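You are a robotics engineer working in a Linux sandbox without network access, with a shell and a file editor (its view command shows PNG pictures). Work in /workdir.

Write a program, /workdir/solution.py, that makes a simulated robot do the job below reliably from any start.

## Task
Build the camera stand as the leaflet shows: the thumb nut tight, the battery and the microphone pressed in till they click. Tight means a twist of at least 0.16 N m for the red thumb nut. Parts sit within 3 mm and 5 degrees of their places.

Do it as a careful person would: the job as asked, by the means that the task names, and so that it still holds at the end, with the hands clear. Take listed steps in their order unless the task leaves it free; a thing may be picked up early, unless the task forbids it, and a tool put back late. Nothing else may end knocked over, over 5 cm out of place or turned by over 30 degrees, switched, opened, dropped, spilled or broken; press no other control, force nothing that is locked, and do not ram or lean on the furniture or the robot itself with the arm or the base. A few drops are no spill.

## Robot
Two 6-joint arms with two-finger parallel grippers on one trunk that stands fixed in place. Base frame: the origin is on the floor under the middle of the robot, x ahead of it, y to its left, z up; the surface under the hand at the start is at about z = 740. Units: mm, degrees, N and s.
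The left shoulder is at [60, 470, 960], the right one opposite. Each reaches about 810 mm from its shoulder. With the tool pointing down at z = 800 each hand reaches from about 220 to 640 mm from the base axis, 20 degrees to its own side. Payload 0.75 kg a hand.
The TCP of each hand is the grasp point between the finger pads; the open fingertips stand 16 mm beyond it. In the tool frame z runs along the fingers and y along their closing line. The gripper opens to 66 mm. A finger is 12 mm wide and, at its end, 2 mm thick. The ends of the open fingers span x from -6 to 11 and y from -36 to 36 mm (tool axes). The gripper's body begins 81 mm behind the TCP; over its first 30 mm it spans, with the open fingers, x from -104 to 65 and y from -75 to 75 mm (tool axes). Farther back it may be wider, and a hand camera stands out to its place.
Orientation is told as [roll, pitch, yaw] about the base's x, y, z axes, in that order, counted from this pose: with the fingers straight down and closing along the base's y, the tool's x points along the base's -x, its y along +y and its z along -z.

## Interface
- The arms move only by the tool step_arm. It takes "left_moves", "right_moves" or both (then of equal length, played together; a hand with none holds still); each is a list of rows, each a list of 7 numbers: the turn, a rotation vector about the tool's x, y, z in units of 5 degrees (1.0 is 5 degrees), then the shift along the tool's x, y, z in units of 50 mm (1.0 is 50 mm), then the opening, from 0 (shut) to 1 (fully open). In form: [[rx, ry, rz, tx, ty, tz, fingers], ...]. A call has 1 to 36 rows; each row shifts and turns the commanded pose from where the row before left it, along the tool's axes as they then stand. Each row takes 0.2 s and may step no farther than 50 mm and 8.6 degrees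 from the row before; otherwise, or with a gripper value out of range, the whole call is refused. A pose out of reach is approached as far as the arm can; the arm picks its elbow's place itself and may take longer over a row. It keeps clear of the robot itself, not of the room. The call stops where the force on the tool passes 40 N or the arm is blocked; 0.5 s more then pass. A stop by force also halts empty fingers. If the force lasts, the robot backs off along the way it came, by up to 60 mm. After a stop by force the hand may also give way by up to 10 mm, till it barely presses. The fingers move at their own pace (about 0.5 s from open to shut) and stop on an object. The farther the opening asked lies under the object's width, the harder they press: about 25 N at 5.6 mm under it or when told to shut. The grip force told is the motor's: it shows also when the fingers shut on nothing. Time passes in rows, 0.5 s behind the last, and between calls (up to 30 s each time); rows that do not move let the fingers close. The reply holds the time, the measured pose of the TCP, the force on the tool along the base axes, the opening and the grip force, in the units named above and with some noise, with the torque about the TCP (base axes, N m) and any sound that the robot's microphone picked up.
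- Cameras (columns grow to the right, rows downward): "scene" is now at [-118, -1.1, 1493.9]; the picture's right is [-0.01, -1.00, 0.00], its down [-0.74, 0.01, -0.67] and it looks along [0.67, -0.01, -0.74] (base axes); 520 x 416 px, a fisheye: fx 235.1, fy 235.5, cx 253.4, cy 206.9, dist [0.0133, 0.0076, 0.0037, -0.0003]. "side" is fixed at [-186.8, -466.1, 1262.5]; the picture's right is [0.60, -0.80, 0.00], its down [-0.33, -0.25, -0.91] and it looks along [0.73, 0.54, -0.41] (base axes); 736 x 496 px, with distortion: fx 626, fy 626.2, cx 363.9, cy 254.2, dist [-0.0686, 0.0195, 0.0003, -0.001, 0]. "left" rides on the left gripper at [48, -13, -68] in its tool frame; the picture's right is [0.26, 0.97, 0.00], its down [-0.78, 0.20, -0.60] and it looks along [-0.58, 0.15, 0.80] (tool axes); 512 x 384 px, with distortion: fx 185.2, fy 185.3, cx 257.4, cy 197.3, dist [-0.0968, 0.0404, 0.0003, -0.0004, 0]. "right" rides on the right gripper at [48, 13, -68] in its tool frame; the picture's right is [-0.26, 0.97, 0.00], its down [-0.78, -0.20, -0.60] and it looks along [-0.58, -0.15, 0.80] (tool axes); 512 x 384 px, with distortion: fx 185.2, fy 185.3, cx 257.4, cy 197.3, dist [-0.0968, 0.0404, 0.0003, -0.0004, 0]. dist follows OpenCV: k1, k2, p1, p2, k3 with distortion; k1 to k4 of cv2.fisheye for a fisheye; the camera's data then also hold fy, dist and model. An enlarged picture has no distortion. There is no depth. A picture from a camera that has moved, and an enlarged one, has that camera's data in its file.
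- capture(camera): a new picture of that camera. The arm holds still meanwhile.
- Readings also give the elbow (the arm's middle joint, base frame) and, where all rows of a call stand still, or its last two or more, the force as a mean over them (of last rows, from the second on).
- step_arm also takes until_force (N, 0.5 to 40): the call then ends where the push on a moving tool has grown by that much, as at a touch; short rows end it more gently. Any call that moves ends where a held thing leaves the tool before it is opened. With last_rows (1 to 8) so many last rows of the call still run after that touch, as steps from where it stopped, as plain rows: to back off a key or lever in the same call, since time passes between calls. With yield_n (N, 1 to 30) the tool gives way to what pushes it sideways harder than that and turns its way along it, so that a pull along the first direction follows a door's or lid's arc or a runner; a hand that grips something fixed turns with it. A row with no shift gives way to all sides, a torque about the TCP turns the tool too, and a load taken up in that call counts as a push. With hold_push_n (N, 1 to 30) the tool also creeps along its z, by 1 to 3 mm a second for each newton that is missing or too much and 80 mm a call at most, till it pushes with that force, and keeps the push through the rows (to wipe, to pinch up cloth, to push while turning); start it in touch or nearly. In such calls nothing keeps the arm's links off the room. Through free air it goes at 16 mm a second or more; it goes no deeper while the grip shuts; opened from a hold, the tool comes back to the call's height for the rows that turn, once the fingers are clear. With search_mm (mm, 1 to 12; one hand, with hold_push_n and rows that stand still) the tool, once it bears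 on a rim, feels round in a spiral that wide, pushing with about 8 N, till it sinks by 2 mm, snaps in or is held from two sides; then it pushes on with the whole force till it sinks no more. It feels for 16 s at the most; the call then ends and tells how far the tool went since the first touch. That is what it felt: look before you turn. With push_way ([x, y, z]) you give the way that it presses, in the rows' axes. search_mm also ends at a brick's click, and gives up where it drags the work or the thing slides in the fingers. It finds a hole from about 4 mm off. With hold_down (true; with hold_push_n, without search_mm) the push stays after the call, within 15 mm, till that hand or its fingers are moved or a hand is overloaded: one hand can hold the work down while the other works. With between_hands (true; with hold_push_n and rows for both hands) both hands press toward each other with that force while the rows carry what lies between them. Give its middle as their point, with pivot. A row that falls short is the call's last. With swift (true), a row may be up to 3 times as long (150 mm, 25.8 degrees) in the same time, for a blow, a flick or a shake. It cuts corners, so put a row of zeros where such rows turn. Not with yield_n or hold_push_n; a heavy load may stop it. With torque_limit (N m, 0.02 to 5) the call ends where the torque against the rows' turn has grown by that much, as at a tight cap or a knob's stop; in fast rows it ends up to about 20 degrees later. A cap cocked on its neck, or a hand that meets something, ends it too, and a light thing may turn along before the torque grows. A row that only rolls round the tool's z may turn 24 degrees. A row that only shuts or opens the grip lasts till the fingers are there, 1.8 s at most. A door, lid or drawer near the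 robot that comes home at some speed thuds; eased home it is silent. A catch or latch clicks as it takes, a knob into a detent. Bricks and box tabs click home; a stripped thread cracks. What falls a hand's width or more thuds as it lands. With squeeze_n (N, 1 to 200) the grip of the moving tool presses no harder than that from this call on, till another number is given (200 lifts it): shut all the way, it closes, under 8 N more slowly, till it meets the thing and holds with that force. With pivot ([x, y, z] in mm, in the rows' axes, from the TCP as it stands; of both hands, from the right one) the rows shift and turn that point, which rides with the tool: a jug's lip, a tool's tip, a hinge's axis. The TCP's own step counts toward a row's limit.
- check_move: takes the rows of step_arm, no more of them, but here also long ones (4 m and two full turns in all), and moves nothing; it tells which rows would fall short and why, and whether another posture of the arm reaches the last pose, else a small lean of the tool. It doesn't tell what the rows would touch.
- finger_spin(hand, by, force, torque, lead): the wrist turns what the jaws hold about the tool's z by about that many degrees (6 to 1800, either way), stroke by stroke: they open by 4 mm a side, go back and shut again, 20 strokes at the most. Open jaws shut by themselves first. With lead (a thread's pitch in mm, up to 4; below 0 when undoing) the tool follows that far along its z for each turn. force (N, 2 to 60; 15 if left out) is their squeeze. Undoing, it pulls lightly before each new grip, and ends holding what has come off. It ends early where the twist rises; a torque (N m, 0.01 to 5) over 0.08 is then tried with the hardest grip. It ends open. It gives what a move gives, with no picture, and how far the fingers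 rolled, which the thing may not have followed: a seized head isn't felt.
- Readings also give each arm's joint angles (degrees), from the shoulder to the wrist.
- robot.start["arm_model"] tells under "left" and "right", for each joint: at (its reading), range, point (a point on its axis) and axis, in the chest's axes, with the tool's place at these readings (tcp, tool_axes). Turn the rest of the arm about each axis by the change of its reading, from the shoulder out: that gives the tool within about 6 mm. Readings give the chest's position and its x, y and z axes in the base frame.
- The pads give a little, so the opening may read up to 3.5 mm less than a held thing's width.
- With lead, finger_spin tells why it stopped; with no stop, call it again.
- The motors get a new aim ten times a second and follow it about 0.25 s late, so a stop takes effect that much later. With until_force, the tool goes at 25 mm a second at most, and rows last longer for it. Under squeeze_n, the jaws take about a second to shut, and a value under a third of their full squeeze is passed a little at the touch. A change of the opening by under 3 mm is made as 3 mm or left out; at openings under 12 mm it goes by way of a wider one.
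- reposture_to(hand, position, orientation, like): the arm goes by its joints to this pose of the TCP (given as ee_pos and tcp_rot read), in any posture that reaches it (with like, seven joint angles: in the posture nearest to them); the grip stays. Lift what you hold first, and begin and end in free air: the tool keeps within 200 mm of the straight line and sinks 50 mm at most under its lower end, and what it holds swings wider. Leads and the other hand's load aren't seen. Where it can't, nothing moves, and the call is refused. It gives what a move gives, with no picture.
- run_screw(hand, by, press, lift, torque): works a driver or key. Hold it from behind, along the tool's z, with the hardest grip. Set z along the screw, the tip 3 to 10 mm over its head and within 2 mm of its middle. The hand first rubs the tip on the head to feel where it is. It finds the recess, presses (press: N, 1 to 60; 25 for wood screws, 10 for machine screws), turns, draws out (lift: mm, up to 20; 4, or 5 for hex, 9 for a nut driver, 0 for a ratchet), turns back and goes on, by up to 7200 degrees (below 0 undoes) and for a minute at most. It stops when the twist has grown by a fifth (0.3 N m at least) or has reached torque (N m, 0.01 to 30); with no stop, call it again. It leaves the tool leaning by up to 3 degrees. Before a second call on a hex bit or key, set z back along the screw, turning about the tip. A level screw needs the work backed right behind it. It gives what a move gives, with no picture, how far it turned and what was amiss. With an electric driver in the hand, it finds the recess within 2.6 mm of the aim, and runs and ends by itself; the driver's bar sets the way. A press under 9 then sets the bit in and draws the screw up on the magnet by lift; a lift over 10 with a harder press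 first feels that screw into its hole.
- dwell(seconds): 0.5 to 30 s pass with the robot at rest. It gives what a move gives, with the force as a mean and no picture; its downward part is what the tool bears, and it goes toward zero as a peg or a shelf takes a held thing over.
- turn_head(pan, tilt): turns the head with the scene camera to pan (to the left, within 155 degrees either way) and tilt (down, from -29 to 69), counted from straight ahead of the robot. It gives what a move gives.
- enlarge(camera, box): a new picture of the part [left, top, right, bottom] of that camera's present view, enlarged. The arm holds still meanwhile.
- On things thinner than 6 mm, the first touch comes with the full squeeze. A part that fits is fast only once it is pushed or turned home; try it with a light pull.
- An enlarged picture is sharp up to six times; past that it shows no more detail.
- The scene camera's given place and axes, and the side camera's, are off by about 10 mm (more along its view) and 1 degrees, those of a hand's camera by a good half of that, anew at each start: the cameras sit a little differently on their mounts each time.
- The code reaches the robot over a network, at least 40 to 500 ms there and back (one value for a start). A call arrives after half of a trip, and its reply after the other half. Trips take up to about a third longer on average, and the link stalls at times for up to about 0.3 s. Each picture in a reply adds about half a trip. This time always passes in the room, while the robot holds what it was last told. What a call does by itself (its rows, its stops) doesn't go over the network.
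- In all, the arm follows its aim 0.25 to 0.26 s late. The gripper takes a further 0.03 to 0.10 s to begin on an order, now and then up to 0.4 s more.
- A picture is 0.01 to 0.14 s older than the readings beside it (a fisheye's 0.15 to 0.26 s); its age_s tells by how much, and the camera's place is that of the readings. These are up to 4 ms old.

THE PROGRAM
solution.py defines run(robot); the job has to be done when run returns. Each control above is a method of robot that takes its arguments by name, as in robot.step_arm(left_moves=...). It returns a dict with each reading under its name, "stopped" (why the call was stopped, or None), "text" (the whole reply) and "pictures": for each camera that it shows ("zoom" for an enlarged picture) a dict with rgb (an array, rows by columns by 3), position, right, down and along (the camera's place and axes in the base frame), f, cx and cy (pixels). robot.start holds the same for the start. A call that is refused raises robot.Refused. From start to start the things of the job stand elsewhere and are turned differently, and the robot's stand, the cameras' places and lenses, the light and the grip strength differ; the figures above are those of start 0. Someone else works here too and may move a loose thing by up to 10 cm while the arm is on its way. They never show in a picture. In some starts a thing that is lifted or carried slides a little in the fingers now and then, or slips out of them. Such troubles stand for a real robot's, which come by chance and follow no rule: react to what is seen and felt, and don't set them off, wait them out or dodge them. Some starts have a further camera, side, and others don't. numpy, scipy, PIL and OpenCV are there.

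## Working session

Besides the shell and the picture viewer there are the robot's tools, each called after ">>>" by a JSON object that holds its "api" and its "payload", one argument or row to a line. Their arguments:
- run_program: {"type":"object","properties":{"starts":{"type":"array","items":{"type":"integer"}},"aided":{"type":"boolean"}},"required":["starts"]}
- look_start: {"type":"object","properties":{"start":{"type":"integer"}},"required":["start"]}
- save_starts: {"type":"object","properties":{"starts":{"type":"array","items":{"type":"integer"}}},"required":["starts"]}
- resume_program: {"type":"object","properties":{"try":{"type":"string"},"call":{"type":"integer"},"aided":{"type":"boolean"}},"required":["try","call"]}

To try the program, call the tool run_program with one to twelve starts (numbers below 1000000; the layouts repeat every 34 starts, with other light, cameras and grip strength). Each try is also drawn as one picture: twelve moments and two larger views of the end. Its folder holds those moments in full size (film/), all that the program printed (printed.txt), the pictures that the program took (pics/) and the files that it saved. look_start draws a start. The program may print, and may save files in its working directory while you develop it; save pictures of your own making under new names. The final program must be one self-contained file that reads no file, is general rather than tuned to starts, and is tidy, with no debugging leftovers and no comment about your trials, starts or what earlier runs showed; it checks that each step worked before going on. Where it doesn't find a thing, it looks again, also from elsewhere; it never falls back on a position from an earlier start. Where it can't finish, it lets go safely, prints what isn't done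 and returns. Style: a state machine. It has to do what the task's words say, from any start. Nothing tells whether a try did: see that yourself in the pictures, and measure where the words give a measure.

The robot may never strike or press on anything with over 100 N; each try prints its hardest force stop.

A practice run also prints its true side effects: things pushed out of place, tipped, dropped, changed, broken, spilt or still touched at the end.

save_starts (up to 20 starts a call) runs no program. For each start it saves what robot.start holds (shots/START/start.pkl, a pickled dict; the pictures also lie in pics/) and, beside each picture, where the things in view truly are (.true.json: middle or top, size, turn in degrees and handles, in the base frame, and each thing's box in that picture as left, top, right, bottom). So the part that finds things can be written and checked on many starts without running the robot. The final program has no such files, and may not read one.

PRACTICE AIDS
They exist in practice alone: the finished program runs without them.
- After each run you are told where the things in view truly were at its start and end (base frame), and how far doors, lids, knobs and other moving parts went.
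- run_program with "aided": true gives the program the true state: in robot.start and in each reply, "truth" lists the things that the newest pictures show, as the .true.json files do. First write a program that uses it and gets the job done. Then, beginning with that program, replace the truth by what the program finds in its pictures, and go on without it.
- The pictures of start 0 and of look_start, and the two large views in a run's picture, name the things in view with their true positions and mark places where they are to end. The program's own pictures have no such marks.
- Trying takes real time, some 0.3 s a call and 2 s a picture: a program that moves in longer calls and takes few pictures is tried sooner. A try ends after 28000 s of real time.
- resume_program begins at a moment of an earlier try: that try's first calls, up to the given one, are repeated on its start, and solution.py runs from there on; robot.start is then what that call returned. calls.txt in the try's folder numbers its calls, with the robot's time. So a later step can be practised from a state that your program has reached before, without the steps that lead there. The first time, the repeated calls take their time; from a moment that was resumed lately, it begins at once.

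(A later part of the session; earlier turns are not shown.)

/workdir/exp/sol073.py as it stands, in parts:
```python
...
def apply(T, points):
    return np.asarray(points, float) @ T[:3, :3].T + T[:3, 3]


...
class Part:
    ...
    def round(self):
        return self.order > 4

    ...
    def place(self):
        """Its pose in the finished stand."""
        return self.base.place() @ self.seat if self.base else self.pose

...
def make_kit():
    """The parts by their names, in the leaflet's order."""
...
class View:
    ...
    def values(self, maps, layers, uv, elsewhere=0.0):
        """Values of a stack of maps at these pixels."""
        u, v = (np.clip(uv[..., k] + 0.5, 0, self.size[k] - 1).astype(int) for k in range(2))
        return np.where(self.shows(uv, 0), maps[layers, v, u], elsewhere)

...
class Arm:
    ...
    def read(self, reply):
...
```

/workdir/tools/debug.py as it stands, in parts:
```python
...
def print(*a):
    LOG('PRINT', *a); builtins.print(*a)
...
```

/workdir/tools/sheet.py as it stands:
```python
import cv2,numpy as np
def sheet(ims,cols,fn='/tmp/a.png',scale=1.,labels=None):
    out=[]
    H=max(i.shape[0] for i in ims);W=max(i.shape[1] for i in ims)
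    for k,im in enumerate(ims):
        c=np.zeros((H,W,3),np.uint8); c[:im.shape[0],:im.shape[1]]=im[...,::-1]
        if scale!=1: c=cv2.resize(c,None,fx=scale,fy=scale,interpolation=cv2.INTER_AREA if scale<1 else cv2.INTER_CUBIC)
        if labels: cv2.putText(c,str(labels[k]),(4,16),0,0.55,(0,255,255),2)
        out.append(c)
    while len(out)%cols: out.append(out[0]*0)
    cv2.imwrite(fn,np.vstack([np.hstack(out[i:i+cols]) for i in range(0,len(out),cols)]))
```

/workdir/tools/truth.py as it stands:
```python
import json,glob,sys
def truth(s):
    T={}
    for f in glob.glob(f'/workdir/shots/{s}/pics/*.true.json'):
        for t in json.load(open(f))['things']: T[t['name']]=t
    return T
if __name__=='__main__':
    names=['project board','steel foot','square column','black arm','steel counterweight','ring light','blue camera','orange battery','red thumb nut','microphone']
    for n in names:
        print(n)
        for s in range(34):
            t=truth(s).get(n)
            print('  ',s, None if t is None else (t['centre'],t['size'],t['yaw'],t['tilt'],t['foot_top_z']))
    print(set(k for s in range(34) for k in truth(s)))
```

```bash
cd /workdir && md5sum solution.py exp/sol073.py runs/074_start5054/solution.py; python3 - <<'E'
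exec(open('/workdir/tools/dev.py').read())
k=make_kit(); k['foot'].pose=k['foot'].seat
for p in k.values():
    c=apply(p.place(),p.corners); print('%-14s ideal middle from the board origin'%p.name,((c.min(0)+c.max(0))/2).round(1))
E
grep -l 'left the tool' runs/07[34]_start*/printed.txt | wc -l; grep -l 'left the tool\|do not hold\|slid too far' runs/07[34]_start*/printed.txt | wc -l; grep -l 'Not done' runs/07[34]_start*/printed.txt | wc -l
```

```text
2b42634832e78516557a499471523553  solution.py
2b42634832e78516557a499471523553  exp/sol073.py
2b42634832e78516557a499471523553  runs/074_start5054/solution.py
foot           ideal middle from the board origin [-5.   2.5 31. ]
battery        ideal middle from the board origin [ -5.  106.9  32. ]
column         ideal middle from the board origin [ -5.   44.8 106. ]
arm            ideal middle from the board origin [ -5.   -5.9 177.5]
thumb nut      ideal middle from the board origin [ -5.   44.8 188.9]
counterweight  ideal middle from the board origin [ -5.  106.9 178.2]
ring light     ideal middle from the board origin [ -5.  -65.4 175. ]
camera         ideal middle from the board origin [ -5.  -65.4 174.5]
microphone     ideal middle from the board origin [ -5.  -65.4 211.9]
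7
10
0
```

View /workdir/runs/074_start5052/film.png

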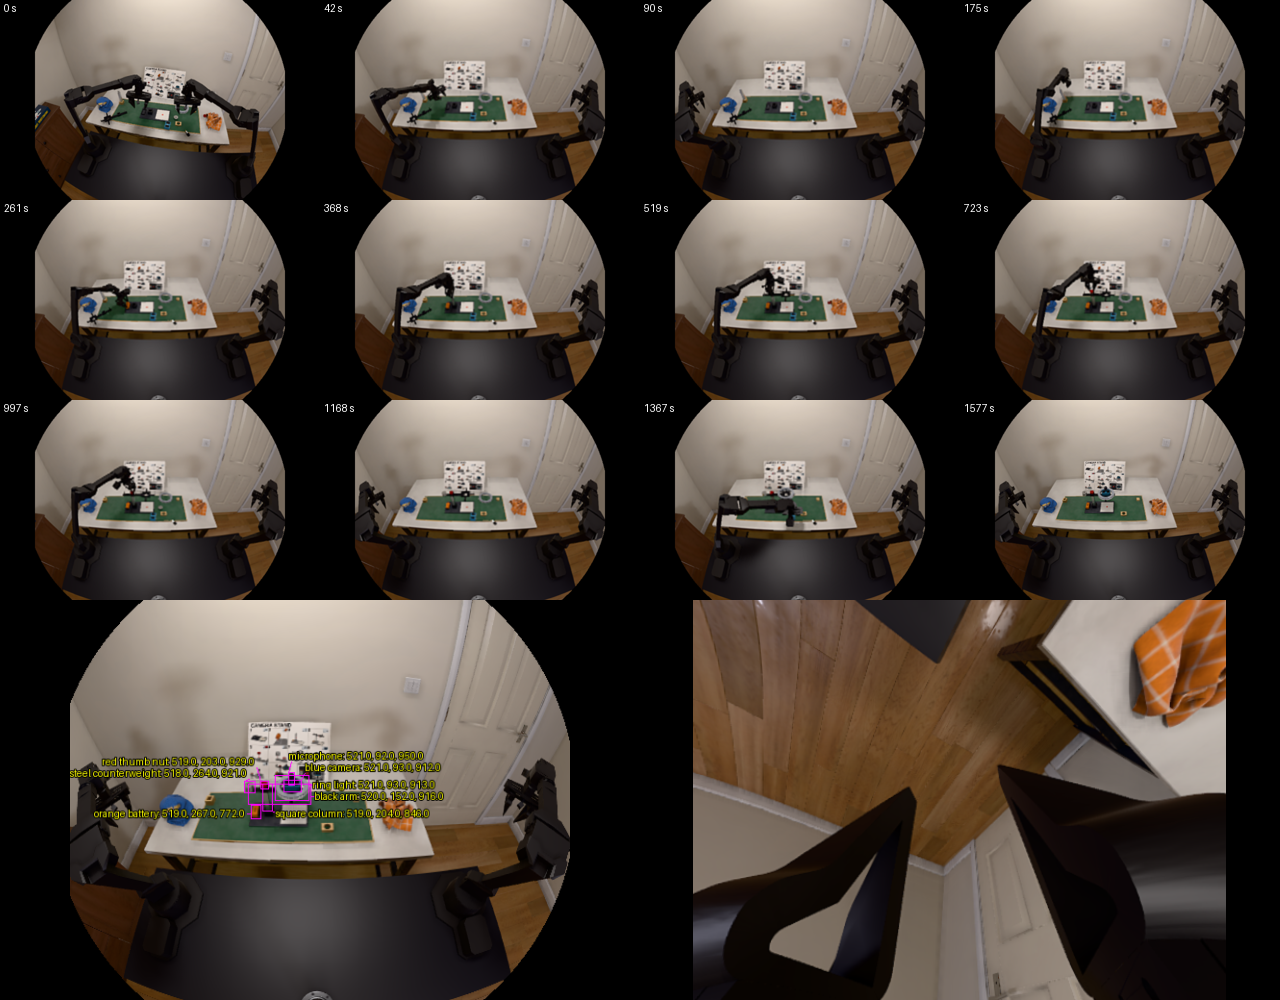

